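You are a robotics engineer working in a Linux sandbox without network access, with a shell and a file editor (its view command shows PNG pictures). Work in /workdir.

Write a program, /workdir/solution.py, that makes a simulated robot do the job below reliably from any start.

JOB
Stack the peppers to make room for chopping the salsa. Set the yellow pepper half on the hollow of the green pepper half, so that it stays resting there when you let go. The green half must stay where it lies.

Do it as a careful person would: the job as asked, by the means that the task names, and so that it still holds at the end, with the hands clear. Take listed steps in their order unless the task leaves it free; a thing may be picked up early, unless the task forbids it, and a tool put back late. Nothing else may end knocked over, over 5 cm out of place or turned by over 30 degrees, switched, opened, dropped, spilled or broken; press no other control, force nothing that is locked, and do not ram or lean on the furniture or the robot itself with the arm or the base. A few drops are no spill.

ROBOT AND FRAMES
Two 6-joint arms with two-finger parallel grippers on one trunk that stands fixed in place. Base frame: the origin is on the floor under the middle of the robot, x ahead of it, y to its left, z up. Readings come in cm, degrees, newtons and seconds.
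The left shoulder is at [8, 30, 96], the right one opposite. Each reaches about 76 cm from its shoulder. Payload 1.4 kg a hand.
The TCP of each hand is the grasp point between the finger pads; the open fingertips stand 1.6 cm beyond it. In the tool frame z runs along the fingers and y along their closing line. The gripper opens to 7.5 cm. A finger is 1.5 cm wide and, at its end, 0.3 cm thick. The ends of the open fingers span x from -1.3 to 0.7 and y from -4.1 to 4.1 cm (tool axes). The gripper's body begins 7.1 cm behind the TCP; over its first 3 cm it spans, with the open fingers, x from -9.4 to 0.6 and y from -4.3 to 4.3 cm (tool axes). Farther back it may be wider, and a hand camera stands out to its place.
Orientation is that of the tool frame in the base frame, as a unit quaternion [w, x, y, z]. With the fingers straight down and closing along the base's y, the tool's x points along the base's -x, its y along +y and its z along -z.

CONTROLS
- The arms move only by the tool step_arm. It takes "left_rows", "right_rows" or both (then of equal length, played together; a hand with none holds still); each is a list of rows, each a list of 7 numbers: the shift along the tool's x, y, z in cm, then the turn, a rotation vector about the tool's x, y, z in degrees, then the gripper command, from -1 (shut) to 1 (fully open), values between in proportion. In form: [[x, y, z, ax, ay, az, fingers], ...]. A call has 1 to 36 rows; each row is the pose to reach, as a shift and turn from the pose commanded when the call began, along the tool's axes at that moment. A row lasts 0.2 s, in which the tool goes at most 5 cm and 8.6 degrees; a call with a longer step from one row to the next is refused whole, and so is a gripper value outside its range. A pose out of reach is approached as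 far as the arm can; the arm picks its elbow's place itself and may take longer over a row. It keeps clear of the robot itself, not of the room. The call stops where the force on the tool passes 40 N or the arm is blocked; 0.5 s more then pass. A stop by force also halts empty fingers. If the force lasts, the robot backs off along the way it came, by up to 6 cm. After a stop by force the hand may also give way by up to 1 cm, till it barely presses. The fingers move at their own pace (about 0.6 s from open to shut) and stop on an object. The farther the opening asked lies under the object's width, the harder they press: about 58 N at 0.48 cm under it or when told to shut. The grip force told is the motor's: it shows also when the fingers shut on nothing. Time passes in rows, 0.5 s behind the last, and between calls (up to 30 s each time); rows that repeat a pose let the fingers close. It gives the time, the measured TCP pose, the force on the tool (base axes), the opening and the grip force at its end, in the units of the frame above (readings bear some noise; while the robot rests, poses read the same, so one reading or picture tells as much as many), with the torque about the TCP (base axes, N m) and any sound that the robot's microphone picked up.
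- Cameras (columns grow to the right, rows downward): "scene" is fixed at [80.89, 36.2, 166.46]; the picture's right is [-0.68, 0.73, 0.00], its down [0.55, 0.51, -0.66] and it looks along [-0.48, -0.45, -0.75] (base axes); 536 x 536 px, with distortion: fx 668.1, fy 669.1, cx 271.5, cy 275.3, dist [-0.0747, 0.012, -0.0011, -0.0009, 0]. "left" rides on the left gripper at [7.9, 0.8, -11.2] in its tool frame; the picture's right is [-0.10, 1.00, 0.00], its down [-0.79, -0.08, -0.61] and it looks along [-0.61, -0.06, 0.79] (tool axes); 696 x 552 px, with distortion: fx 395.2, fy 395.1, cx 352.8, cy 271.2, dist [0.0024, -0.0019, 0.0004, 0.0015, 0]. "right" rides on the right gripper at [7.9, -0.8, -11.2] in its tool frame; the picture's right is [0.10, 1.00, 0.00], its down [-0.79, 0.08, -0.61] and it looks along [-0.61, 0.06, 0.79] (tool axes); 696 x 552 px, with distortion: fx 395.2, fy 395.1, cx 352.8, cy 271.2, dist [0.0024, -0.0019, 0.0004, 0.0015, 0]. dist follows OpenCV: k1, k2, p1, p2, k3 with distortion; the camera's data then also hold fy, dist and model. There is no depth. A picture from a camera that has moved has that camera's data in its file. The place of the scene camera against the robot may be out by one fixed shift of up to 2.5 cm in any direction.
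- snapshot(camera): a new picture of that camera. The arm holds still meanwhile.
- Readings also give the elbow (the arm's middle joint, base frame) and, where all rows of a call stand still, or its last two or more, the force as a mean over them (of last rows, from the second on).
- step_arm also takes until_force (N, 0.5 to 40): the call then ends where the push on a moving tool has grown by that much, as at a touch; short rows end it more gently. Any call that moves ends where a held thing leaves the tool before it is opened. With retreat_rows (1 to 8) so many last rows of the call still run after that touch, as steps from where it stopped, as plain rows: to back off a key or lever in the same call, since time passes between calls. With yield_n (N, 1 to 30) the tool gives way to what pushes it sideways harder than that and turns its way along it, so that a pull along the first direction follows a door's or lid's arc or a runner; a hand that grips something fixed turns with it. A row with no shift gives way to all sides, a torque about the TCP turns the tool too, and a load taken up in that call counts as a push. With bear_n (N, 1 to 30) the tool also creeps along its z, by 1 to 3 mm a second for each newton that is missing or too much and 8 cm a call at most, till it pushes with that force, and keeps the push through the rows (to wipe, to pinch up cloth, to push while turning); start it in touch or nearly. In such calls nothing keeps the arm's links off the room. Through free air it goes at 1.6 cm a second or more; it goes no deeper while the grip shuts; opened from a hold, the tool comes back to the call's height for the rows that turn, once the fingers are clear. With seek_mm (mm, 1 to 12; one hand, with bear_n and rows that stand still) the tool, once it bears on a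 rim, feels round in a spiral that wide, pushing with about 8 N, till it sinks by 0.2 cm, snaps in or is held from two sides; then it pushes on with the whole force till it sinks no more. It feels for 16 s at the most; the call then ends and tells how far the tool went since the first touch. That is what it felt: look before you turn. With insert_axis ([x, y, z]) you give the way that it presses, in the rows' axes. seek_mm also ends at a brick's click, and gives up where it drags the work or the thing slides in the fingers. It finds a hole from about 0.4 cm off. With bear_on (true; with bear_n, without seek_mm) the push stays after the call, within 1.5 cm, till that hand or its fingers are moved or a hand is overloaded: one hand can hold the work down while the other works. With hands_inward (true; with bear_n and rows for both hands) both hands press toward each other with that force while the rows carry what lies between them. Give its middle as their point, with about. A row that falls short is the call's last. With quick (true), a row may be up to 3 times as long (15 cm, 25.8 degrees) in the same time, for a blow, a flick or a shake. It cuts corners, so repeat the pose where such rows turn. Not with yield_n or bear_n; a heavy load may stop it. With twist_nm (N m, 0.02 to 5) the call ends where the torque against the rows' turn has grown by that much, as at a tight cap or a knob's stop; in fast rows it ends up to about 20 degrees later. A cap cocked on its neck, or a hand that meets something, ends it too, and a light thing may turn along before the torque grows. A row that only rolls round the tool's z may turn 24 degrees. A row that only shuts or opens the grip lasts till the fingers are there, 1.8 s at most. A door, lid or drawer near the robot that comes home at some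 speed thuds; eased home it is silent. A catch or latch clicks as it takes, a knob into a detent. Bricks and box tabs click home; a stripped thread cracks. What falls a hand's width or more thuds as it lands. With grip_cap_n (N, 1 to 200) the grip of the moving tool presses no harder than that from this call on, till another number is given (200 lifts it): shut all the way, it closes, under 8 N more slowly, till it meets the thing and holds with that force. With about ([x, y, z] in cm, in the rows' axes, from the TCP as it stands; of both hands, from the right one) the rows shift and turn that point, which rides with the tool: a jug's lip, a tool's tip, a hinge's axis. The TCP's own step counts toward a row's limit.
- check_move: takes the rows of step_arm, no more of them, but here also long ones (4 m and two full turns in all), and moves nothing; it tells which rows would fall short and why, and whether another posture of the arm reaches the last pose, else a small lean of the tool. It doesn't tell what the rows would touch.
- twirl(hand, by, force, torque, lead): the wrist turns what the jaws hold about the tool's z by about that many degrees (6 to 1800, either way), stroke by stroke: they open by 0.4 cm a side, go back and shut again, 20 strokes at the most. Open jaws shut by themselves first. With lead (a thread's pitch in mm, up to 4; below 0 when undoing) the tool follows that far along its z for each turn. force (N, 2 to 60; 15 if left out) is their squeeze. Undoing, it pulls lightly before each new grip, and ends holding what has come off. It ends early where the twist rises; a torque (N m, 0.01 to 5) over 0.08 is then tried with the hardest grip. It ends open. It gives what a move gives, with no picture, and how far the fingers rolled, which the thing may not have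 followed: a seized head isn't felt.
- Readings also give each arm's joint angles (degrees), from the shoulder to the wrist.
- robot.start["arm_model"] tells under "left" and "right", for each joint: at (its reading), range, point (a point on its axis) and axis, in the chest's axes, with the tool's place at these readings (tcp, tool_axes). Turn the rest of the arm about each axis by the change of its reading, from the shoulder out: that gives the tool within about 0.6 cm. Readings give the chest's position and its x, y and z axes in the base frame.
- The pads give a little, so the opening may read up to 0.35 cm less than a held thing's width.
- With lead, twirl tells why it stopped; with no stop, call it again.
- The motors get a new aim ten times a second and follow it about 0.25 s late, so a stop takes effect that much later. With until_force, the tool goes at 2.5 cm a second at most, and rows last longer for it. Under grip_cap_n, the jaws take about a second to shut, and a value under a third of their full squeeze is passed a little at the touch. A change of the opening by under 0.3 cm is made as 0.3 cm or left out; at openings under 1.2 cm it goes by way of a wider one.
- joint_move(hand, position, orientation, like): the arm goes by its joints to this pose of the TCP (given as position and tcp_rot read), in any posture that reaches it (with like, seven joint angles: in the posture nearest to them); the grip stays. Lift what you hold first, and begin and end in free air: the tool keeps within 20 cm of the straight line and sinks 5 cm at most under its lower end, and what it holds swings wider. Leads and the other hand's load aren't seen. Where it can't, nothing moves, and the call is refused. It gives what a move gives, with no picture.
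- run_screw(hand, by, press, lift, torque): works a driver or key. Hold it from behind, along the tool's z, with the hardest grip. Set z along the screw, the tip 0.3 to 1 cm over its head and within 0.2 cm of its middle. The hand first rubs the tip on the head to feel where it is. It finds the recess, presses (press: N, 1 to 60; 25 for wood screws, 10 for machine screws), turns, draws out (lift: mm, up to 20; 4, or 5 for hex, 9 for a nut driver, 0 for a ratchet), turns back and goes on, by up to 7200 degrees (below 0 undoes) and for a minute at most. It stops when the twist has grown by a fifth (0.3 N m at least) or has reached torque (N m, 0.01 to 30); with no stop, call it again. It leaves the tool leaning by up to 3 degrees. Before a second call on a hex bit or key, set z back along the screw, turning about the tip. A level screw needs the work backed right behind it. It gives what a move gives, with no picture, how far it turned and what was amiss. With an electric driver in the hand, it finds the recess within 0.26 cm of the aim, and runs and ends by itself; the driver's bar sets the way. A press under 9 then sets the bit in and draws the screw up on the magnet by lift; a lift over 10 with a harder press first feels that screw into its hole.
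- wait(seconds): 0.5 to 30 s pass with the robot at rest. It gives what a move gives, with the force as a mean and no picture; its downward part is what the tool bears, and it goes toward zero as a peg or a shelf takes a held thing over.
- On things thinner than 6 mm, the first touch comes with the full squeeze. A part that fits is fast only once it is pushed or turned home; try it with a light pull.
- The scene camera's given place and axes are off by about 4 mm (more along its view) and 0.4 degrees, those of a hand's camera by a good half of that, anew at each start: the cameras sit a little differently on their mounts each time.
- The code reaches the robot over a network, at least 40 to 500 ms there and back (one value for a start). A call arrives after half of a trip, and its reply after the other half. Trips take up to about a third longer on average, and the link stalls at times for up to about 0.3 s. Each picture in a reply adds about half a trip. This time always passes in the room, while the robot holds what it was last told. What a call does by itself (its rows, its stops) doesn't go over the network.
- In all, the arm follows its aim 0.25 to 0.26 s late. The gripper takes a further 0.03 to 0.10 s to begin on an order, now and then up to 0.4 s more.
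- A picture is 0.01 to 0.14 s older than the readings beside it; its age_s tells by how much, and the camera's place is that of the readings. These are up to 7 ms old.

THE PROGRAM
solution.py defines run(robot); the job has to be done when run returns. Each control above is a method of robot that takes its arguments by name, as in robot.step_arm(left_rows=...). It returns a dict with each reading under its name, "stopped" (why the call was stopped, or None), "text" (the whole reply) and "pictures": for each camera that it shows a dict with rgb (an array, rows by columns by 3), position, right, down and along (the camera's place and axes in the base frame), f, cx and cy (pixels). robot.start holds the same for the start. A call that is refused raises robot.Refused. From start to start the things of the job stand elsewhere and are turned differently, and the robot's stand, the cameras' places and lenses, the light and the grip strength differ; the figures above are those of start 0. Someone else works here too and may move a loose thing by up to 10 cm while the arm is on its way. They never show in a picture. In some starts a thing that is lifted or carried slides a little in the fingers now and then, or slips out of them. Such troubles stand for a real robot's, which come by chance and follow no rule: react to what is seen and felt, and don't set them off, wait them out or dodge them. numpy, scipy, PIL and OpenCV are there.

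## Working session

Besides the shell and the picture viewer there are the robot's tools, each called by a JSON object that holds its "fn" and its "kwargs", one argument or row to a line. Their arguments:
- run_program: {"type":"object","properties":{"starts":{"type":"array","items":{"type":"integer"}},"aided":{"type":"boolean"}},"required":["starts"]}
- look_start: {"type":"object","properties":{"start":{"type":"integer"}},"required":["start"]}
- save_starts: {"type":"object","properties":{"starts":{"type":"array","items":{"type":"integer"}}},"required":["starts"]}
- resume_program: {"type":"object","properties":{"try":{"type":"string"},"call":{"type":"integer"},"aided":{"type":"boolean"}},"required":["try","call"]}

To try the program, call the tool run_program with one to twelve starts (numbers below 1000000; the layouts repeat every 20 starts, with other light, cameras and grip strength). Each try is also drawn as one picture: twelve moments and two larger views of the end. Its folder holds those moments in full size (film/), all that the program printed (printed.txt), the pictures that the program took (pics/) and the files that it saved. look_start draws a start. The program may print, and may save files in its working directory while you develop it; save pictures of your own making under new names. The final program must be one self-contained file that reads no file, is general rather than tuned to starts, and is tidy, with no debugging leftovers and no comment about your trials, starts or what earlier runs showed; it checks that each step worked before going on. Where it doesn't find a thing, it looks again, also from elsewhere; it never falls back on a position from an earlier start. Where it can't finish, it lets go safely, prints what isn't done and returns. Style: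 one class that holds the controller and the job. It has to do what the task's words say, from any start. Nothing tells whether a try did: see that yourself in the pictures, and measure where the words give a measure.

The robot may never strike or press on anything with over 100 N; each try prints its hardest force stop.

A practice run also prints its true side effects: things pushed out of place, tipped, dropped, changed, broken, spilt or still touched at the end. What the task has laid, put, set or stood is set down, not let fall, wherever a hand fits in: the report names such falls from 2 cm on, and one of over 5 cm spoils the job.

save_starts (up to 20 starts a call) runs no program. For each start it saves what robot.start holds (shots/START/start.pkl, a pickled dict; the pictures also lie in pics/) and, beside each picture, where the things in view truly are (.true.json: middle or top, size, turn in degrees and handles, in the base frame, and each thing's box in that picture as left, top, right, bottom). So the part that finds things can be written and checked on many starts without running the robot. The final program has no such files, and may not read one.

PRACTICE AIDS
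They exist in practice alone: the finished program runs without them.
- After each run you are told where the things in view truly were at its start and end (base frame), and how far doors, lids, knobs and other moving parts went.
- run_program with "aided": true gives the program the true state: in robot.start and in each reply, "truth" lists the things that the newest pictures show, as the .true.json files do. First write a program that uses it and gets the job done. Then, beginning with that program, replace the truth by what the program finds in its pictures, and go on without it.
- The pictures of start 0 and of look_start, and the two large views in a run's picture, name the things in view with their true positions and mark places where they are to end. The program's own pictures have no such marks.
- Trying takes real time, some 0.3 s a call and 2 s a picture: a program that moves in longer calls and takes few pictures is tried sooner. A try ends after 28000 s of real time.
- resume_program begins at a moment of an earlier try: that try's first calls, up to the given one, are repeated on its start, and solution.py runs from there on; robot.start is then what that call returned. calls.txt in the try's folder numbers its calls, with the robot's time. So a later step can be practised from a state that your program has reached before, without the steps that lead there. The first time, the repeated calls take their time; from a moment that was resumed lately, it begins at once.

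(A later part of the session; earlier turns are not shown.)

```bash
cd /workdir; wc -l dev/main.py dev/dbg.py; sed -n 1,420p dev/main.py
```

```text
  818 dev/main.py
   55 dev/dbg.py
  873 total
"""Sets the yellow pepper half on the hollow of the green one.

The scene picture serves as a map of the speckled counter. Each hand picture is registered to
that map, which tells where the hand truly is, and the halves are found by fitting their outlines.
The yellow half is held softly by its two dimpled ends, the one width that fits the jaws. Where
no arm can do that and reach the green half too, it is first set down or drawn to a better spot.

Lengths are in cm and angles in degrees. Poses are 4x4 matrices, often whole arrays of them.
"""
import contextlib
import itertools

import cv2
import numpy as np
from numpy.linalg import inv, norm
from scipy import ndimage
from scipy.interpolate import CubicSpline
from scipy.optimize import least_squares
from scipy.spatial.transform import Rotation

HANDS = {"left": 1, "right": -1}
UP = np.array([0.0, 0.0, 1.0])
FINGERS_DOWN = np.diag([-1.0, 1.0, -1.0, 1.0])
COUNTER = 90.0
OPEN = 7.5
STRADDLE = 3.0
GRIP_FORCE = 10
# Outline of a finger as its camera sees it: tool x, distance outward from the pad, tool z.
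FINGER = np.array([[-7.0, 0, -7.0], [-3.3, 0, -2.2], [-0.55, 0, 1.55], [0.6, 0, 1.5], [0.65, 0.2, 1.45],
                   [0.65, 0.7, -1.25], [0.65, 2.1, -4.6], [0.65, 2.8, -7.0]])
PAD = np.array([-0.3, 0.0, 0.25])
# The halves in mm, at even steps round their upright axis: three radii, and the height of the cut.
SHAPES = {
    "yellow": dict(
        foot=[24, 25, 25, 24, 23, 22, 23, 26, 26, 25, 28, 27],
        belly=[29, 32, 30, 32, 35, 34, 31, 32, 32, 32, 33, 34, 32, 33, 36, 35, 34, 34, 35, 36, 36, 38, 35, 29],
        rim=[32, 34, 34, 35, 38, 37, 36, 35, 36, 36, 35, 35, 32, 34, 38, 38, 38, 37, 37, 37, 39, 40, 38, 31],
        top=[26, 29, 28, 27, 28, 29, 29, 25, 26, 30, 31, 28]),
    "green": dict(
        foot=[19, 29, 28, 28, 30, 29, 28, 24, 21, 21, 21, 17],
        belly=[32, 45, 45, 38, 34, 30, 27, 26, 34, 39, 38, 37, 42, 34, 28, 27, 27, 29, 30, 31, 32, 33, 29, 27],
        rim=[25, 40, 45, 41, 37, 36, 36, 38, 41, 43, 41, 41, 45, 41, 36, 33, 32, 32, 34, 35, 34, 30, 25, 19],
        top=[34, 33, 32, 33, 34, 33, 30, 32, 34, 35, 34, 31]),
}
HOLLOW = np.array([0.15, 0.35, 3.1])  # where the yellow half's foot rests, in the green half's frame
CARRY_HEIGHT = 4.5
MOVES = 9
GRID = 0.1
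# How far a fit may shift and turn a half, along and about the half's own axes.
LYING = (2, 2, 0, 0, 0, 20)
STEADY = (0.4, 0.4, 0, 0, 0, 3)
LOOSE = (2, 2, 1.5, 12, 12, 20)
HELD = (0.2, 0, 0.7, 10, 2, 2)


def pose(shift=(0, 0, 0), yaw=0, pitch=0, roll=0):
    angles = np.stack(np.broadcast_arrays(yaw, pitch, roll), -1)
    turns = Rotation.from_euler("ZYX", angles.reshape(-1, 3), degrees=True).as_matrix()
    result = np.zeros(np.broadcast_shapes(np.shape(shift)[:-1], angles.shape[:-1]) + (4, 4))
    result[..., :3, :3] = turns.reshape(angles.shape + (3,))
    result[..., :3, 3] = shift
    result[..., 3, 3] = 1
    return result


def place(frame):
    return frame[..., :3, 3]


def apply(frame, points):
    return points @ frame[:3, :3].T + frame[:3, 3]


def angles(frame):
    return Rotation.from_matrix(frame[..., :3, :3]).as_euler("ZYX", degrees=True)


def rotvec(frame):
    return Rotation.from_matrix(frame[..., :3, :3]).as_rotvec(degrees=True)


def tilt(frame):
    return np.degrees(np.arccos(np.clip(frame[2, 2], -1, 1)))


def bearing(vector):
    return np.degrees(np.arctan2(vector[..., 1], vector[..., 0]))


def apart(a, b):
    return norm((a - b)[..., :2], axis=-1)


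def changed(frame, before, after):
    """The frame, shifted as far and turned about its own origin as much as from before to after."""
    result = after @ inv(before) @ frame
    result[..., :3, 3] = place(frame) + place(after) - place(before)
    return result


class PepperStacker:
    def __init__(self, robot):
        self.robot = robot
        self.state = dict(robot.start)
        self.chest = np.array(robot.start["chest position"], float)
        self.sent = {hand: self.reading(hand) for hand in HANDS}
        self.opening = dict.fromkeys(HANDS, OPEN)
        self.sighted = {hand: (np.eye(4), np.eye(4)) for hand in HANDS}  # last read and true pose
        self.mount = {hand: inv(self.sent[hand]) @ self.camera_pose(robot.start["pictures"][hand])
                      for hand in HANDS}
        self.calibrated = set()
        self.skins = {name: self.skin(shape) for name, shape in SHAPES.items()}
        self.halves = {}
        self.hand = None  # the hand that is at the halves
        self.held = None  # the yellow half in the frame of that hand's tool
        self.source = None  # where the held half was picked up
        self.map = self.seen = self.bare = None
        self.grid_origin = self.chest[:2] + [15, -60]

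    # ---- arms ----

    def reading(self, hand):
        result = pose(self.state[hand + "_position"])
        result[:3, :3] = Rotation.from_quat(np.roll(self.state[hand + "_tcp_rot"], -1)).as_matrix()
        return result

    def tool(self, hand):
        """Where the tool truly is: its reading, put right by what its camera last saw."""
        return changed(self.reading(hand), *self.sighted[hand])

    def as_read(self, hand, tools):
        return changed(tools, *self.sighted[hand][::-1])

    def shoulder(self, hand):
        return self.chest + [6, 30 * HANDS[hand], 0]

    def slack(self, hand, read):
        """How far the arm stays from its limits in these poses: 0 at a limit, 1 with room to adjust."""
        def dot(a, b):
            return (a * b).sum(-1)

        x, z = read[..., :3, 0], read[..., :3, 2]
        wrist = place(read) - 16.64 * z - 4.4 * x - self.shoulder(hand)
        out = wrist * [1, 1, 0] / norm(wrist[..., :2], axis=-1, keepdims=True)
        side = np.cross(UP, out)
        link = z - dot(z, side)[..., None] * side
        link /= norm(link, axis=-1, keepdims=True)
        ahead, above = dot(wrist - 7.39 * link, out) - 2, (wrist - 7.39 * link)[..., 2]
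        span, upper, fore = np.hypot(ahead, above), 26.4, 25.23
        bend = np.arccos(np.clip((span ** 2 - upper ** 2 - fore ** 2) / (2 * upper * fore), -1, 1))
        forearm = np.arctan2(ahead, above) + np.arctan2(upper * np.sin(bend), fore + upper * np.cos(bend))
        pitch = np.degrees(np.arctan2(dot(link, out), link[..., 2])) % 360 - np.degrees(forearm) - 13.76
        sway = np.degrees(np.arcsin(np.clip(dot(z, side), -1, 1)))
        roll = np.degrees(np.arccos(np.clip(dot(x, np.cross(side, link)), -1, 1)))
        return np.min([(upper + fore - span) / 2, (span - 18) / 3, ahead / 5, (88 - abs(pitch)) / 6,
                       (88 - abs(sway)) / 10, (118 - roll) / 7], axis=0)

    def play(self, hand, path, **options):
        """Runs through poses of the readings' frame, one to a row."""
        fingers = 2 * self.opening[hand] / OPEN - 1
        for first in range(0, len(path), 24):
            part = path[first:first + 24]
            steps = inv(self.sent[hand]) @ part
            rows = np.c_[place(steps), rotvec(steps), np.full(len(part), fingers)].tolist()
            reply = self.robot.step_arm(**{hand + "_rows": rows}, **options)
            self.state.update(reply)
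            self.sent[hand] = part[-1]
            off = norm(place(self.reading(hand)) - place(part[-1]))
            if reply["stopped"] or "out of reach" in reply["text"] and off > 2.2:
                self.sent[hand] = self.reading(hand)
                raise RuntimeError(f"the {hand} arm stopped short: {reply['stopped'] or 'out of reach'}")

    def travel(self, hand, end, pace):
        """Goes to a pose of the readings' frame, as straight and as near to it as the joints allow."""
        start = self.sent[hand]
        first, last = angles(start @ FINGERS_DOWN), angles(end @ FINGERS_DOWN)
        turn = (last - first + 180) % 360 - 180
        share = np.linspace(0, 1, 400)[:, None]
        inward = (self.shoulder(hand) - place(end)) * [1, 1, 0] / apart(self.shoulder(hand), place(end))
        for short, bow in itertools.product((0, 0.5, 1, 2), (0, 3, 6, 12)):
            line = place(start) + share * (place(end) - place(start))
            line += inward * (short * share + bow * np.sin(np.pi * share) * min(1, abs(turn).max() / 45))
            paths = [pose(line, *(first + timing * (turn + [extra, 0, 0])).T) @ FINGERS_DOWN
                     for timing in (share, 1 - (1 - share) ** 3, share ** 3)
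                     for extra in ((0, 360, -360) if abs(turn[0]) > 90 else (0,))]
            path = max(paths, key=lambda way: min(0.5, self.slack(hand, way[8:]).min().round(2)))
            if self.slack(hand, path).min() > min(0.05, self.slack(hand, start) - 0.05):
                break
        else:
            raise RuntimeError(f"the {hand} arm cannot reach that far")
        steps = inv(path[:-1]) @ path[1:]
        length = np.cumsum(np.maximum(norm(place(steps), axis=1) / pace, norm(rotvec(steps), axis=1) / 6.5))
        eased = np.sin(np.linspace(0, np.pi / 2, int(1.6 * length[-1]) + 2)[1:]) ** 2
        self.play(hand, path[np.minimum(1 + np.searchsorted(length, eased * length[-1]), len(path) - 1)])

    def go(self, hand, tool, pace=3.5):
        self.travel(hand, self.as_read(hand, tool), pace)

    def settle(self, hand, tool, within, lead=1.6):
        """Works the tool to a near pose against the joints' friction; it never aims farther than `lead` past it."""
        for _ in range(4):
            if self.is_at(hand, tool, within):
                break
            aim = changed(self.sent[hand], self.tool(hand), tool)
            past = place(aim) - place(self.as_read(hand, tool))
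            aim[:3, 3] -= past - np.clip(past, -lead, lead)
            self.travel(hand, aim, 1.2)

    def is_at(self, hand, tool, within):
        """Is the tool that near the pose along the closing line, across it and in height?"""
        now, closing = self.tool(hand), tool[:3, 1]
        error = np.array([closing, np.cross(closing, UP), UP]) @ (place(now) - place(tool))
        return (abs(error) < within).all() and norm(rotvec(inv(now) @ tool)) < 3.5

    def set_fingers(self, hand, opening):
        self.opening[hand] = opening
        self.play(hand, np.array([self.sent[hand]] * 4), grip_cap_n=200 if opening else GRIP_FORCE)

    def withdraw(self):
        """Takes both hands up and out to their sides, clear of the counter and of the scene camera."""
        for hand, side in HANDS.items():
            home = pose(self.shoulder(hand) + [14, 24 * side, 6], 60 * side, -20) @ FINGERS_DOWN
            if norm(place(self.sent[hand]) - place(home)) > 4:
                rise = min(8, COUNTER + 10 - place(self.sent[hand])[2])
                if rise > 1:
                    self.travel(hand, pose(rise * UP) @ self.sent[hand], 2.5)
                self.opening[hand] = OPEN
                self.travel(hand, home, 3.5)
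                self.sent[hand] = self.reading(hand)

    # ---- pictures ----

    @staticmethod
    def camera_pose(picture):
        result = pose(picture["position"])
        result[:3, :3] = Rotation.from_matrix([picture["right"], picture["down"], picture["along"]]).as_matrix().T
        return result

    @staticmethod
    def project(view, points):
        local = apply(inv(view["pose"]), points)
        flat = local[..., :2] / np.maximum(local[..., 2:], 0.5)
        r2 = np.minimum((flat ** 2).sum(-1, keepdims=True), 2)
        k1, k2, p1, p2 = view["dist"][:4]
        flat = flat * (1 + k1 * r2 + k2 * r2 ** 2 + 2 * (flat @ [p2, p1])[..., None]) + r2 * [p2, p1]
        return flat * view["lens"].diagonal()[:2] + view["lens"][:2, 2]

    @staticmethod
    def point_at(view, pixel, height):
        flat = cv2.undistortPoints(np.array([[pixel]], float), view["lens"], view["dist"])
        ray, eye = view["pose"][:3, :3] @ np.append(flat, 1), place(view["pose"])
        return eye + ray * (height - eye[2]) / min(ray[2], -0.05)

    @staticmethod
    def paint(view, outlines):
        mask = np.zeros(view["rgb"].shape[:2], np.uint8)
        for outline in outlines:
            cv2.fillPoly(mask, [np.int32(np.round(outline * 8))], 1, shift=3)
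        return mask > 0

    @staticmethod
    def sample(image, pixels, order=1, **border):
        return ndimage.map_coordinates(image, [pixels[..., 1], pixels[..., 0]], order=order, **border)

    @staticmethod
    def colour_masks(rgb):
        """Yellow and green patches, once the light's tint is taken from the grey things around them."""
        image = cv2.GaussianBlur(rgb.astype(np.float32), (0, 0), 1.0) + 6
        small = cv2.resize(image, None, fx=1 / 8, fy=1 / 8, interpolation=cv2.INTER_AREA)
        r, g, b = np.moveaxis(small, 2, 0)
        grey = (g < 1.75 * b) & (g < 1.05 * r) & (r < 1.38 * g) & (g > 55)
        tint = cv2.GaussianBlur(small * (grey / g)[..., None], (0, 0), 5) + 1e-3
        image /= cv2.resize(tint / tint[..., 1:2], image.shape[1::-1])
        h, s, v = np.moveaxis(cv2.cvtColor(image, cv2.COLOR_RGB2HSV), 2, 0)
        cores = {"yellow": (h > 37) & (h < 62) & (s > 0.68), "green": (h > 76) & (h < 140) & (s > 0.45)}
        fringes = {"yellow": (h < 90) & ((h > 28) & (s > 0.64) | (h > 44) & (s > 0.24) & (s * v > 40)),
                   "green": (h > 55) & (h < 150) & (s > 0.24)}
        box, disc = np.ones((3, 3)), cv2.getStructuringElement(cv2.MORPH_ELLIPSE, (7, 7))
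        away = {name: ndimage.distance_transform_edt(~ndimage.binary_opening(core, box))
                for name, core in cores.items()}
        nearest = np.minimum(np.minimum(*away.values()), 15)
        masks = {}
        for name, fringe in fringes.items():
            mask = cv2.morphologyEx(np.uint8(fringe & (away[name] <= nearest)), cv2.MORPH_CLOSE, disc)
            masks[name] = ndimage.binary_opening(ndimage.binary_fill_holes(mask), box)
        return masks

    def look(self, camera):
        """Takes a picture. A hand's picture also brings the true place of that hand up to date."""
        picture = self.robot.snapshot(camera=camera)["pictures"][camera]
        rgb = picture["rgb"]
        view = dict(rgb=rgb, pose=self.camera_pose(picture), dist=np.array(picture["dist"], float),
                    lens=np.array([[picture["f"], 0, picture["cx"]], [0, picture["fy"], picture["cy"]], [0, 0, 1]]),
                    shade=np.log(rgb.mean(2, dtype=np.float32) + 10), hidden=np.zeros(rgb.shape[:2], bool))
        if camera in HANDS:
            self.see_fingers(camera, view)
            view["pose"] = self.tool(camera) @ self.mount[camera]
            if self.register(view, place(self.tool(camera))):
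                self.sighted[camera] = self.reading(camera), view["pose"] @ inv(self.mount[camera])
        return self.segment(view)

    def segment(self, view):
        """Adds each half's patches to a view, and where something else may hide that half."""
        masks = self.colour_masks(view["rgb"])
        glare = ndimage.binary_closing(view["rgb"].min(2) > 170, iterations=2)
        covered = {"yellow": ndimage.binary_erosion(masks["green"], iterations=4),
                   "green": ndimage.binary_dilation(masks["yellow"], iterations=4)}
        for name, mask in masks.items():
            distance = ndimage.distance_transform_edt(~mask) - ndimage.distance_transform_edt(mask)
            view[name] = dict(blobs=ndimage.label(mask)[0], distance=distance, glare=glare & (distance > 2),
                              hidden=view["hidden"] | covered[name])
        return view

    def see_fingers(self, hand, view):
        """Finds once from the fingers' dark outline how the camera sits, and marks what they hide."""
        gap = self.state[hand + "_finger_gap"]
        fingers = np.array([(FINGER + [0, gap / 2, 0]) * [1, side, 1] for side in (-1, 1)])
        view["pose"] = self.mount[hand]
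        if hand not in self.calibrated and gap > OPEN - 0.3:
            corners, share = fingers[:, 1:-1, None], np.linspace(0, 1, 14, endpoint=False)[:, None]
            points = corners[:, :-1] * (1 - share) + corners[:, 1:] * share
            edges = np.diff(self.project(view, corners), axis=1)
            outward = edges[..., ::-1] * [1.5, -1.5] / norm(edges, axis=-1, keepdims=True)
            outward[0] *= -1
            shade, shift = cv2.GaussianBlur(view["shade"], (0, 0), 1), np.zeros(3)
            grid = np.array(list(itertools.product(range(-6, 7), repeat=3))) * [1, 1, 2] @ view["pose"][:3, :3].T
            for step in (0.1, 0.025):
                shifts = shift + step * grid
                pixels = self.project(view, points + shifts[:, None, None, None])
                contrast = self.sample(shade, pixels + outward) - self.sample(shade, pixels - outward)
                scores = np.clip(contrast, -0.5, 0.5).mean((1, 2, 3))
                shift = shifts[scores.argmax()]
            if scores.max() > 0.3:
                self.calibrated.add(hand)
                view["pose"] = self.mount[hand] = pose(-shift) @ self.mount[hand]
        body = np.array([[0.6, -9, -5.6], [0.6, 9, -5.6], [-6, 9, -11], [-6, -9, -11]])
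        outlines = [self.project(view, part) for part in (*fingers, body)]
        view["hidden"] = ndimage.binary_dilation(self.paint(view, outlines), iterations=4)

    def from_above(self, view, xs, ys):
        """For each point of a grid on the counter, its pixel in the view."""
        return self.project(view, np.stack(np.broadcast_arrays(xs[:, None], ys, COUNTER), -1))

    def speckles(self, view, centre):
        """Landmarks in the counter's pattern round a point: their places and what they look like."""
        step, half = 0.07, 18
        grid = np.arange(-half, half, step)
        pixels = self.from_above(view, centre[0] + grid, centre[1] + grid)
        image = self.sample(view["shade"], pixels, mode="nearest")
        image = cv2.GaussianBlur(image, (0, 0), 1.3) - cv2.GaussianBlur(image, (0, 0), 9)
        image /= np.sqrt(cv2.GaussianBlur(image ** 2, (0, 0), 18)) + 0.02
        seen = self.sample(np.uint8(~view["hidden"]), pixels, order=0)
        keys, looks = cv2.SIFT_create().detectAndCompute(np.uint8(np.clip(128 + 50 * image, 0, 255)), seen)
        spots = np.array([key.pt[::-1] for key in keys]).reshape(-1, 2) * step - half + centre[:2]
        return np.c_[spots, np.full(len(spots), COUNTER)], looks

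    def register(self, view, centre):
        """Puts a hand camera's pose right by matching the counter's pattern to the map."""
        (mapped, map_looks), (seen, looks) = self.speckles(self.map, centre), self.speckles(view, centre)
        if min(len(mapped), len(seen)) < 30:
            return False
        pairs = np.array([(best.trainIdx, best.queryIdx) for best, second
                          in cv2.BFMatcher().knnMatch(looks, map_looks, k=2) if best.distance < 0.85 * second.distance],
                         int).reshape(-1, 2)
        mapped, seen = mapped[pairs[:, 0]], seen[pairs[:, 1]]
        near = apart(mapped, seen) < 8
        if near.sum() < 25:
            return False
        mapped, seen = mapped[near], seen[near]
        agree = cv2.findHomography(seen[:, :2], mapped[:, :2], cv2.RANSAC, 0.15)[1].ravel() > 0
        if agree.sum() < 25:
            return False
        guess = inv(view["pose"])
        _, turn, shift = cv2.solvePnP(mapped[agree], self.project(view, seen[agree]), view["lens"], view["dist"],
                                      cv2.Rodrigues(guess[:3, :3])[0], guess[:3, 3:].copy(), True)
        found = pose(shift.ravel())
        found[:3, :3] = cv2.Rodrigues(turn)[0]
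        change = found @ view["pose"]
        view["landmarks"] = agree.sum()
        if norm(place(change)) > 7 or norm(rotvec(change)) > 14:
            return False
        view["pose"] = inv(found)
        return True

    def find_bare_counter(self):
        """Marks on a grid what the map shows, and where that is bare counter or the yellow half."""
        pixels = self.from_above(self.map, *(self.grid_origin[n] + GRID * np.arange(count)
                                             for n, count in enumerate((800, 1200))))
        self.seen = self.sample(np.ones(self.map["shade"].shape), pixels, order=0) > 0
        colour = np.dstack([self.sample(plane, pixels, mode="nearest") for plane in self.map["rgb"].transpose(2, 0, 1)])
        shade = np.log(colour.mean(2, dtype=np.float32) + 40)
        grain = cv2.cornerMinEigenVal(cv2.GaussianBlur(shade, (0, 0), 1.5) - cv2.GaussianBlur(shade, (0, 0), 5), 11)
        speckled = self.seen & (grain > 0.09 * np.percentile(grain[self.seen], 80))
        speckled = cv2.medianBlur(np.uint8(speckled), 9) > 0
        tone = np.log(cv2.medianBlur(colour, 15) + 10.0)
        tone -= tone.mean(2, keepdims=True)
        yellow = ndimage.binary_dilation(self.silhouette(self.map, "yellow", self.halves["yellow"]), iterations=10)
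        self.bare = speckled & (norm(tone - np.median(tone[speckled], axis=0), axis=2) < 0.3)
        self.bare |= self.sample(np.uint8(yellow), pixels, order=0) > 0

    def room(self, points, unseen):
        """How far the counter is bare round these points. What the map does not show counts as `unseen`."""
        bare = ndimage.binary_closing(np.where(self.seen, self.bare, unseen), iterations=3)
        distance = GRID * cv2.distanceTransform(np.uint8(bare), cv2.DIST_L2, 5)
        return self.sample(distance, (points[..., :2] - self.grid_origin)[..., ::-1] / GRID)

    # ---- the halves ----

    @staticmethod
    def skin(shape):
        """Rings of points on a half's outside, from its foot at the origin up to its rim."""
        around = np.radians(np.arange(0, 360, 5))
        rings = {name: CubicSpline(np.linspace(0, 2 * np.pi, len(mm) + 1), mm + mm[:1], bc_type="periodic")(around) / 10
                 for name, mm in shape.items()}
        levels = np.linspace(0.1, 1, 10)
        radii = CubicSpline(np.sqrt([0, 0.15, 0.6, 1]), [0 * around, rings["foot"], rings["belly"], rings["rim"]])(levels)
        return np.stack([radii * np.cos(around), radii * np.sin(around), levels[:, None] ** 2 * rings["top"]], -1)

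    def silhouette(self, view, name, frame):
        rings = self.project(view, apply(frame, self.skins[name]))
```

```bash
cd /workdir; sed -n 420,900p dev/main.py
```

```text
        rings = self.project(view, apply(frame, self.skins[name]))
        sections = np.concatenate([rings[:, :36], rings[::-1, 36:]]).swapaxes(0, 1)
        return self.paint(view, [*rings, *sections])

    def fit(self, views, name, guess, spread):
        """The pose near a guess at which a half's outline best follows its patch in the views."""
        skin, free, middle = self.skins[name], np.flatnonzero(spread), pose(2 * UP)

        def posed(x):
            change = np.zeros(6)
            change[free] = x * np.take(spread, free)
            return guess @ middle @ pose(change[:3], *change[:2:-1]) @ inv(middle)

        def misses(x, edges, tolerance):
            frame, terms = posed(x), [x]
            for view, edge in edges:
                pixels = self.project(view, apply(frame, edge))
                pixel_size = norm(place(frame) - place(view["pose"])) / view["lens"][0, 0]
                miss = (self.sample(view[name]["distance"], pixels, mode="nearest") + 1) * pixel_size / tolerance
                terms.append(np.sign(miss) * np.sqrt(np.log1p(miss ** 2) / len(edge)) * 70 * tolerance)
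            return np.concatenate(terms)

        x = np.zeros(len(free))
        for tolerance in (0.6, 0.25, 0.1):
            edges = []
            for view in views:
                pixels = self.project(view, apply(posed(x), skin))
                inner = cv2.erode(np.uint8(self.silhouette(view, name, posed(x))), np.ones((3, 3)))
                edge = skin[self.sample(inner | view[name]["hidden"], pixels, order=0, cval=1) == 0]
                if len(edge) >= 15:
                    edges.append((view, edge))
            x = least_squares(misses, x, max_nfev=8, ftol=1e-3, args=(edges, tolerance)).x
        return posed(x)

    def match(self, views, name, frame):
        """How well a half at this pose agrees with its patch, in the worst view that shows it; 0 if none does."""
        scores, agreed = [], 0
        for view in views:
            pixels, layer = self.project(view, apply(frame, self.skins[name])), view[name]
            if (self.sample(np.uint8(~layer["hidden"]), pixels, order=0) > 0).mean() > 0.2:
                model = self.silhouette(view, name, frame)
                patch = np.isin(layer["blobs"], layer["blobs"][model]) & (layer["blobs"] > 0)
                patch &= cv2.dilate(np.uint8(model), np.ones((41, 41))) > 0
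                wrong = ((model ^ patch) & ~layer["hidden"]) * np.where(layer["glare"], 0.3, 1)
                scores.append(1 - wrong.sum() / (model | patch).sum())
                agreed = max(agreed, (model & patch).sum() / model.sum())
        return min(scores) if agreed > 0.12 else 0

    def rib(self, view, frame):
        """How clearly a bright line shows where the yellow half at this pose has its rib."""
        across, along = np.meshgrid(np.arange(-13, 4) / 10, np.arange(-18, 19) / 10)
        pixels = self.project(view, apply(frame, np.dstack([along, across, np.full(along.shape, 1.9)])))
        profile = self.sample(view["shade"], pixels).mean(0)
        return (profile[5:-5] - np.maximum(profile[:-10], profile[10:])).max()

    def track(self, views, name, spread, least=0.85):
        """Refines a half's pose; tells whether it is still about where it was."""
        if name not in self.halves:
            return False
        frame = self.fit(views, name, self.halves[name], spread)
        if self.match(views, name, frame) < least:
            return False
        self.halves[name] = frame
        return True

    def search(self, views, name, spread):
        """Tries a half at every turn on each patch of its colour and size that lies within reach."""
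        def merit(frame):
            ribs = sum(self.rib(view, frame) for view in views) if name == "yellow" else 0
            return self.match(views, name, frame) + 0.15 * ribs

        for view in views:
            blobs, found = view[name]["blobs"], []
            for label in range(1, blobs.max() + 1):
                foot = self.point_at(view, ndimage.center_of_mass(blobs == label)[::-1], COUNTER + 2) - 2 * UP
                if min(apart(foot, self.shoulder(hand)) for hand in HANDS) > 76:
                    continue
                if 0.35 < (blobs == label).sum() / (self.silhouette(view, name, pose(foot)).sum() + 1) < 1.7:
                    found += [self.fit(views, name, pose(foot, yaw), spread) for yaw in range(0, 360, 30)]
            found = [frame for frame in found if self.match(views, name, frame) > 0.82]
            if found:
                self.halves[name] = max(found, key=merit)
                return True
        return False

    def locate(self, views, name):
        """Finds a half anew. It takes two views to tell whether the yellow one is off the counter."""
        if name == "green" or len(views) == 1:
            return self.track(views, name, LYING) or self.search(views, name, LYING)
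        if not (self.track(views, name, LOOSE) or self.search(views, name, LOOSE)):
            return False
        frame = self.halves[name]
        if place(frame)[2] < COUNTER + 0.8 and tilt(frame) < 15:
            self.halves[name] = self.fit(views, name, pose([*place(frame)[:2], COUNTER], angles(frame)[0]), LYING)
        return True

    def peek(self, point):
        """A picture of a point on the counter from above, taken by the nearer hand."""
        hand = min(HANDS, key=lambda name: apart(point, self.shoulder(name)))
        out = point - self.shoulder(hand)
        short = np.arange(4, 50)[:, None] * out * [1, 1, 0] / norm(out[:2])
        tools = pose(point - short + 13 * UP, bearing(out), -30) @ FINGERS_DOWN
        self.go(hand, tools[np.argmax(self.slack(hand, self.as_read(hand, tools)) > 0.5)])
        view = self.look(hand)
        self.withdraw()
        return view

    def survey(self, views):
        """Finds both halves with the hands out of the way, and looks from elsewhere if need be."""
        self.withdraw()
        self.map = self.look("scene")
        missing = [name for name in ("green", "yellow") if not self.locate([*views, self.map], name)]
        if not (missing or views) and apart(*map(place, self.halves.values())) < 9:
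            missing = ["yellow"]
        lookouts = [place(self.halves[name]) for name in ("green", "yellow") if name in self.halves]
        lookouts += [self.chest + [52, y, 0] for y in (12, -12, 35, -35)]
        while missing:
            if not lookouts:
                raise RuntimeError(f"the {missing[0]} half is not to be seen")
            view = self.peek(np.append(lookouts.pop(0)[:2], COUNTER))
            missing = [name for name in missing
                       if not (self.locate([view, self.map], name) or self.locate([view], name))]

    def hollow(self):
        return apply(self.halves["green"], HOLLOW)

    def is_lying(self):
        return place(self.halves["yellow"])[2] < COUNTER + 0.1 and tilt(self.halves["yellow"]) < 1

    def is_stacked(self):
        yellow = self.halves["yellow"]
        return (apart(apply(yellow, UP), self.hollow()) < 1.5 and tilt(yellow) < 25
                and place(yellow)[2] > COUNTER + 1.7)

    # ---- planning ----

    @staticmethod
    def grips():
        """Ways to hold the yellow half by its ends, as tools in its frame, and how awkward each is."""
        side, skew, slant, lean = np.array(list(itertools.product(
            (90, -90), (0, -6, 6), (0, -8, 8), range(15, 46, 5))), float).T
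        height = (2.4 + abs(slant) / 40)[:, None] * UP
        tools = pose(height, side + skew, 0, slant) @ pose(pitch=-lean) @ FINGERS_DOWN @ pose(-PAD)
        return tools, abs(skew) / 4 + abs(slant) / 3 + ((lean - 20) / 15) ** 2

    def hooks(self):
        """Ways to straddle the yellow half's wall away from its rib, as tools in its frame."""
        rim, tools = self.skins["yellow"][-1], []
        for index, side, lean in itertools.product([*range(12, 29, 2), *range(46, 61, 2)], (90, -90), (25, 32, 40, 47)):
            heading = bearing(np.cross(UP, rim[index + 4] - rim[index - 4]))
            wall = pose(rim[index], heading) @ pose([0.5, 0, -0.7], pitch=-lean) @ pose([0.35, 0, 0])
            tools.append(wall @ FINGERS_DOWN @ pose(yaw=side) @ pose([0.3, 0, -0.55]))
        return np.array(tools)

    @staticmethod
    def raised(tools, up, back=0):
        result = tools.copy()
        result[..., :3, 3] += up * UP - back * tools[..., :3, 2]
        return result

    def strain(self, hand, tools, up=6):
        """The cost of reaching these poses and of rising from them; endless where that fails."""
        read = self.as_read(hand, tools)
        slack = np.min([self.slack(hand, read), self.slack(hand, self.raised(read, up)) + 1,
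                        self.slack(hand, self.raised(read, 3, 5)) + 0.2], axis=0)
        return np.where(slack > 0.6, np.maximum(0, 1.8 - slack) ** 2 * 1.5, np.inf)

    def detour(self, hand, tools):
        """The cost of giving up the hand, or the way it is turned, that is already at the yellow half."""
        if hand != self.hand:
            return 2 * bool(self.hand)
        return norm(rotvec(inv(self.tool(hand)) @ tools), axis=1) / 90

    def plan(self):
        """The next move: its hand, its kind, the tool in the yellow half's frame, and where the half goes."""
        yellow, (grips, awkward) = self.halves["yellow"], self.grips()
        here, yaw = place(yellow), angles(yellow)[0]
        spots = np.array([[here[0] + x, here[1] + y, COUNTER] for x in range(-18, 10, 3) for y in range(-24, 25, 3)])
        spots = spots[(self.room(spots, False) > 5.5) & (apart(spots, self.hollow()) > 12)]
        spots = spots[np.argsort(apart(spots, here))[:90]]
        rests = pose(np.r_[[here], spots][:, None], yaw + np.arange(0, 360, 20))
        rests[0, 0] = yellow
        cramped = np.maximum(0, 8 - self.room(place(rests[:, 0]), False)) / 2
        tools = rests[:, :, None] @ grips
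        cameras = tools[..., :3, :3] @ place(self.mount["left"]) + place(tools)
        on_counter = cameras[..., 0] > place(rests)[..., 0].min()
        near = (apart(cameras, self.hollow()) < 9) | on_counter & (self.room(cameras, True) < 3)
        blocked = np.where(near & (cameras[..., 2] < COUNTER + 7.5), np.inf, 0)
        # Costs by hand, spot, turn of the half and grip; the first spot and turn are the present ones.
        hold = np.array([self.strain(hand, tools) + blocked + awkward for hand in HANDS])
        goals = pose(self.hollow(), np.arange(0, 360, 10))[:, None] @ grips
        finish = np.array([self.strain(hand, goals, 3).min(0) for hand in HANDS])
        direct = hold + finish[:, None, None]
        onward = hold + (direct.min((0, 3)) + 4 + cramped[:, None] + apart(place(rests), here) / 15)[:, :, None]
        onward[:, 0] = np.inf
        relay = hold + onward.min((1, 2), keepdims=True)
        prospect = np.minimum(direct, relay)[:, :, 0].min((0, 2))
        hooks = self.hooks()
        pull = (here - place(rests[1:, 0])) / (apart(here, place(rests[1:, 0]))[:, None] + 1e-6)
        headings = (yellow @ hooks)[:, :3, 2] * [1, 1, 0]
        in_line = pull @ (headings / norm(headings, axis=1, keepdims=True)).T
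        way_free = self.room(np.array([(here + spots) / 2, (here + 3 * spots) / 4]), False).min(0) > 4.5
        effort = np.where((in_line > 0.8) & way_free[:, None], 10 * (1 - in_line), np.inf)
        effort += ((prospect + cramped)[1:] + 6 + apart(spots, here) / 5)[:, None] + 2 * (norm(headings, axis=1) > 0.7)
        options = []
        for n, hand in enumerate(HANDS):
            stack, shift = (costs[n, 0, 0] + self.detour(hand, tools[0, 0]) for costs in (direct, relay))
            options.append((stack.min(), hand, "stack", grips[stack.argmin()], None))
            rest = rests[np.unravel_index(onward[n, ..., shift.argmin()].argmin(), rests.shape[:2])]
            options.append((shift.min(), hand, "shift", grips[shift.argmin()], rest))
            if len(spots) and self.is_lying():
                draw = effort + self.strain(hand, yellow @ hooks, 0) + self.strain(hand, rests[1:, :1] @ hooks, 0)
                draw += self.detour(hand, yellow @ hooks)
                spot, hook = np.unravel_index(draw.argmin(), draw.shape)
                options.append((draw.min(), hand, "draw", hooks[hook], rests[spot + 1, 0]))
        cost, *move = min(options, key=lambda option: option[0])
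        if not np.isfinite(cost):
            raise RuntimeError("the pepper halves are out of reach")
        return move

    # ---- the job ----

    def line_up(self, grip, up, back, within):
        """Brings the tool to a pose by the yellow half, watching that the half stays where it is."""
        before = place(self.halves["yellow"])
        for _ in range(4):
            self.settle(self.hand, self.raised(self.halves["yellow"] @ grip, up, back), 0.7 * np.array(within))
            found = self.track([self.look(self.hand)], "yellow", STEADY, 0.8)
            if not found or apart(place(self.halves["yellow"]), before) > 0.9:
                raise RuntimeError("the yellow half has moved")
            if self.is_at(self.hand, self.raised(self.halves["yellow"] @ grip, up, back), within):
                return
        raise RuntimeError("the fingers do not line up with the yellow half")

    def approach(self):
        """Chooses the next move and brings its hand over the yellow half."""
        self.find_bare_counter()
        self.hand, _, grip, _ = self.plan()
        for _ in range(4):
            self.go(self.hand, self.raised(self.halves["yellow"] @ grip, 3, 5))
            views = [self.look(self.hand)]
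            if not (self.search(views, "yellow", LYING) if self.is_lying() else self.track(views, "yellow", STEADY)):
                raise RuntimeError("the yellow half has moved")
            hand, kind, grip, rest = self.plan()
            change = inv(self.tool(hand)) @ self.raised(self.halves["yellow"] @ grip, 3, 5)
            if hand != self.hand:
                self.withdraw()
                self.hand = hand
            elif norm(place(change)) < 3 and norm(rotvec(change)) < 20:
                return kind, grip, rest
        raise RuntimeError("no hand gets over the yellow half")

    def draw(self, hook, rest):
        """Slides the yellow half along the counter, with its wall loosely between the fingers."""
        self.set_fingers(self.hand, STRADDLE)
        self.line_up(hook, 0, 3.2, (0.3, 0.5, 0.5))
        self.settle(self.hand, self.raised(self.halves["yellow"] @ hook, 0, 1.6), (0.3, 0.5, 0.4))
        self.line_up(hook, 0, 0, (0.45, 0.6, 0.45))
        self.set_fingers(self.hand, 1.45)
        self.go(self.hand, self.raised(rest @ hook, 0.15), 1.2)
        self.halves["yellow"] = rest

    def pick(self, grip):
        """Takes the yellow half by its ends and lifts it."""
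        self.line_up(grip, 3, 0, (0.17, 0.5, 0.7))
        self.line_up(grip, 0, 0, (0.45, 0.6, 0.45))
        self.set_fingers(self.hand, 0)
        self.source = np.append(place(self.halves["yellow"])[:2], COUNTER) if self.is_lying() else self.source
        self.held = inv(self.tool(self.hand)) @ self.halves["yellow"]
        self.watch()
        self.level(CARRY_HEIGHT)

    def is_holding(self):
        return self.held is not None and 5.3 < self.state[self.hand + "_finger_gap"] < 7.3

    def watch(self):
        """Checks that the hand still holds the yellow half, and sees how it sits in the fingers."""
        view = self.look(self.hand)
        self.halves["yellow"] = self.tool(self.hand) @ self.held
        if not (self.is_holding() and self.track([view], "yellow", HELD, 0.7)):
            raise RuntimeError("the yellow half is not in the fingers")
        self.held = inv(self.tool(self.hand)) @ self.halves["yellow"]
        return view

    def foot(self):
        """The point under the held half's middle on which it would stand."""
        return apply(self.tool(self.hand) @ self.held, 2 * UP) - 2 * UP

    def holding_at(self, foot, yaw=0):
        """The tool, turned by yaw from how it stands, that brings the held half's foot to a point."""
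        return pose(foot, yaw) @ pose(-self.foot()) @ self.tool(self.hand)

    def level(self, height):
        """Brings the held half to a height over the counter, also if it slides on the way."""
        for _ in range(3):
            self.settle(self.hand, self.holding_at(np.append(self.foot()[:2], COUNTER + height)), (1, 1, 0.35))
            view = self.watch()
            if self.foot()[2] > COUNTER + height - 0.6:
                return view
        raise RuntimeError("the yellow half does not come up")

    def find_green(self, view):
        """Looks for the green half past the held one, and then with the scene camera."""
        if not (self.track([view], "green", LYING) or self.locate([self.look("scene")], "green")
                or self.search([view], "green", LYING)):
            raise RuntimeError("the green half is not to be seen")

    def carry(self):
        """Takes the held half to just short of the green one, turned so that the arm can go on and set it there."""
        yaws = np.arange(-180, 180, 10)
        costs = self.strain(self.hand, self.holding_at(self.hollow(), yaws), 3) + abs(yaws) / 200
        if not np.isfinite(costs.min()):
            raise RuntimeError("the green half is out of this hand's reach")
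        yaw, back = yaws[costs.argmin()], (self.foot() - self.hollow()) * [1, 1, 0]
        if norm(back) > 10 or abs(yaw) > 10:
            stops = self.hollow() + back * np.minimum(1, np.arange(8, -1, -1) / norm(back))[:, None]
            stops[:, 2] = COUNTER + CARRY_HEIGHT
            tools = self.holding_at(stops, yaw)
            self.go(self.hand, tools[np.argmax(self.slack(self.hand, self.as_read(self.hand, tools)) > 0.4)], 1.8)

    def stack(self):
        """Brings the held half over the green one's rim and lowers it onto the hollow."""
        for _ in range(7):
            if apart(self.foot(), self.hollow()) > 2:
                self.carry()
                self.level(CARRY_HEIGHT + 0.8)
                self.go(self.hand, self.holding_at(self.hollow() + 2.2 * UP), 1.5)
            else:
                self.settle(self.hand, self.holding_at(self.hollow() + 1.2 * UP), (0.25, 0.25, 0.5))
            self.find_green(self.watch())
            if apart(self.foot(), self.hollow()) < 0.5:
                return self.lower(self.hollow())
        raise RuntimeError("the yellow half does not line up with the green one")

    def shift(self, foot, yaw=0):
        """Sets the held half down on the counter."""
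        self.go(self.hand, self.holding_at(foot + CARRY_HEIGHT * UP, yaw), 1.8)
        self.watch()
        self.lower(foot)

    def lower(self, foot):
        self.settle(self.hand, self.holding_at(foot + 0.1 * UP), (0.4, 0.4, 0.3), 1.0)
        self.halves["yellow"] = self.tool(self.hand) @ self.held

    def let_go(self):
        """Frees the yellow half from the fingers, and backs the hand off."""
        hand, self.held = self.hand, None
        if self.opening[hand] in (0, OPEN):
            self.set_fingers(hand, OPEN)
            self.travel(hand, self.raised(self.sent[hand], 2.5, 0.5), 1.2)
            self.travel(hand, self.raised(self.sent[hand], 1.5, 4.5), 2)
        else:
            self.set_fingers(hand, STRADDLE)
            self.travel(hand, self.raised(self.sent[hand], 1.5, 6), 1.5)
        self.hand = None
        return self.look(hand)

    def move(self):
        """Makes the next move, and returns the hand's view of its outcome."""
        kind, grip, rest = self.approach()
        if kind == "draw":
            self.draw(grip, rest)
        elif kind == "shift":
            self.pick(grip)
            self.shift(place(rest), angles(rest)[0] - angles(self.halves["yellow"])[0])
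        else:
            self.pick(grip)
            self.stack()
        return self.let_go()

    def recover(self):
        """Sets down what is still held where it came from, and gets the hand free."""
        with contextlib.suppress(RuntimeError, self.robot.Refused):
            if self.is_holding():
                self.shift(self.source)
        with contextlib.suppress(RuntimeError, self.robot.Refused):
            if self.hand:
                self.let_go()
        self.hand = self.held = None

    def run(self):
        views = []
        for count in range(MOVES + 1):
            try:
                self.survey(views)
                if self.is_stacked():
                    print("The yellow half rests on the hollow of the green half.")
                    return
                if count < MOVES:
                    views = [self.move()]
            except (RuntimeError, self.robot.Refused) as problem:
                print(f"A step failed: {problem}.")
                views = []
                self.recover()
        print("Not done: the yellow half is not seen to rest on the green half.")


def run(robot):
    PepperStacker(robot).run()
```

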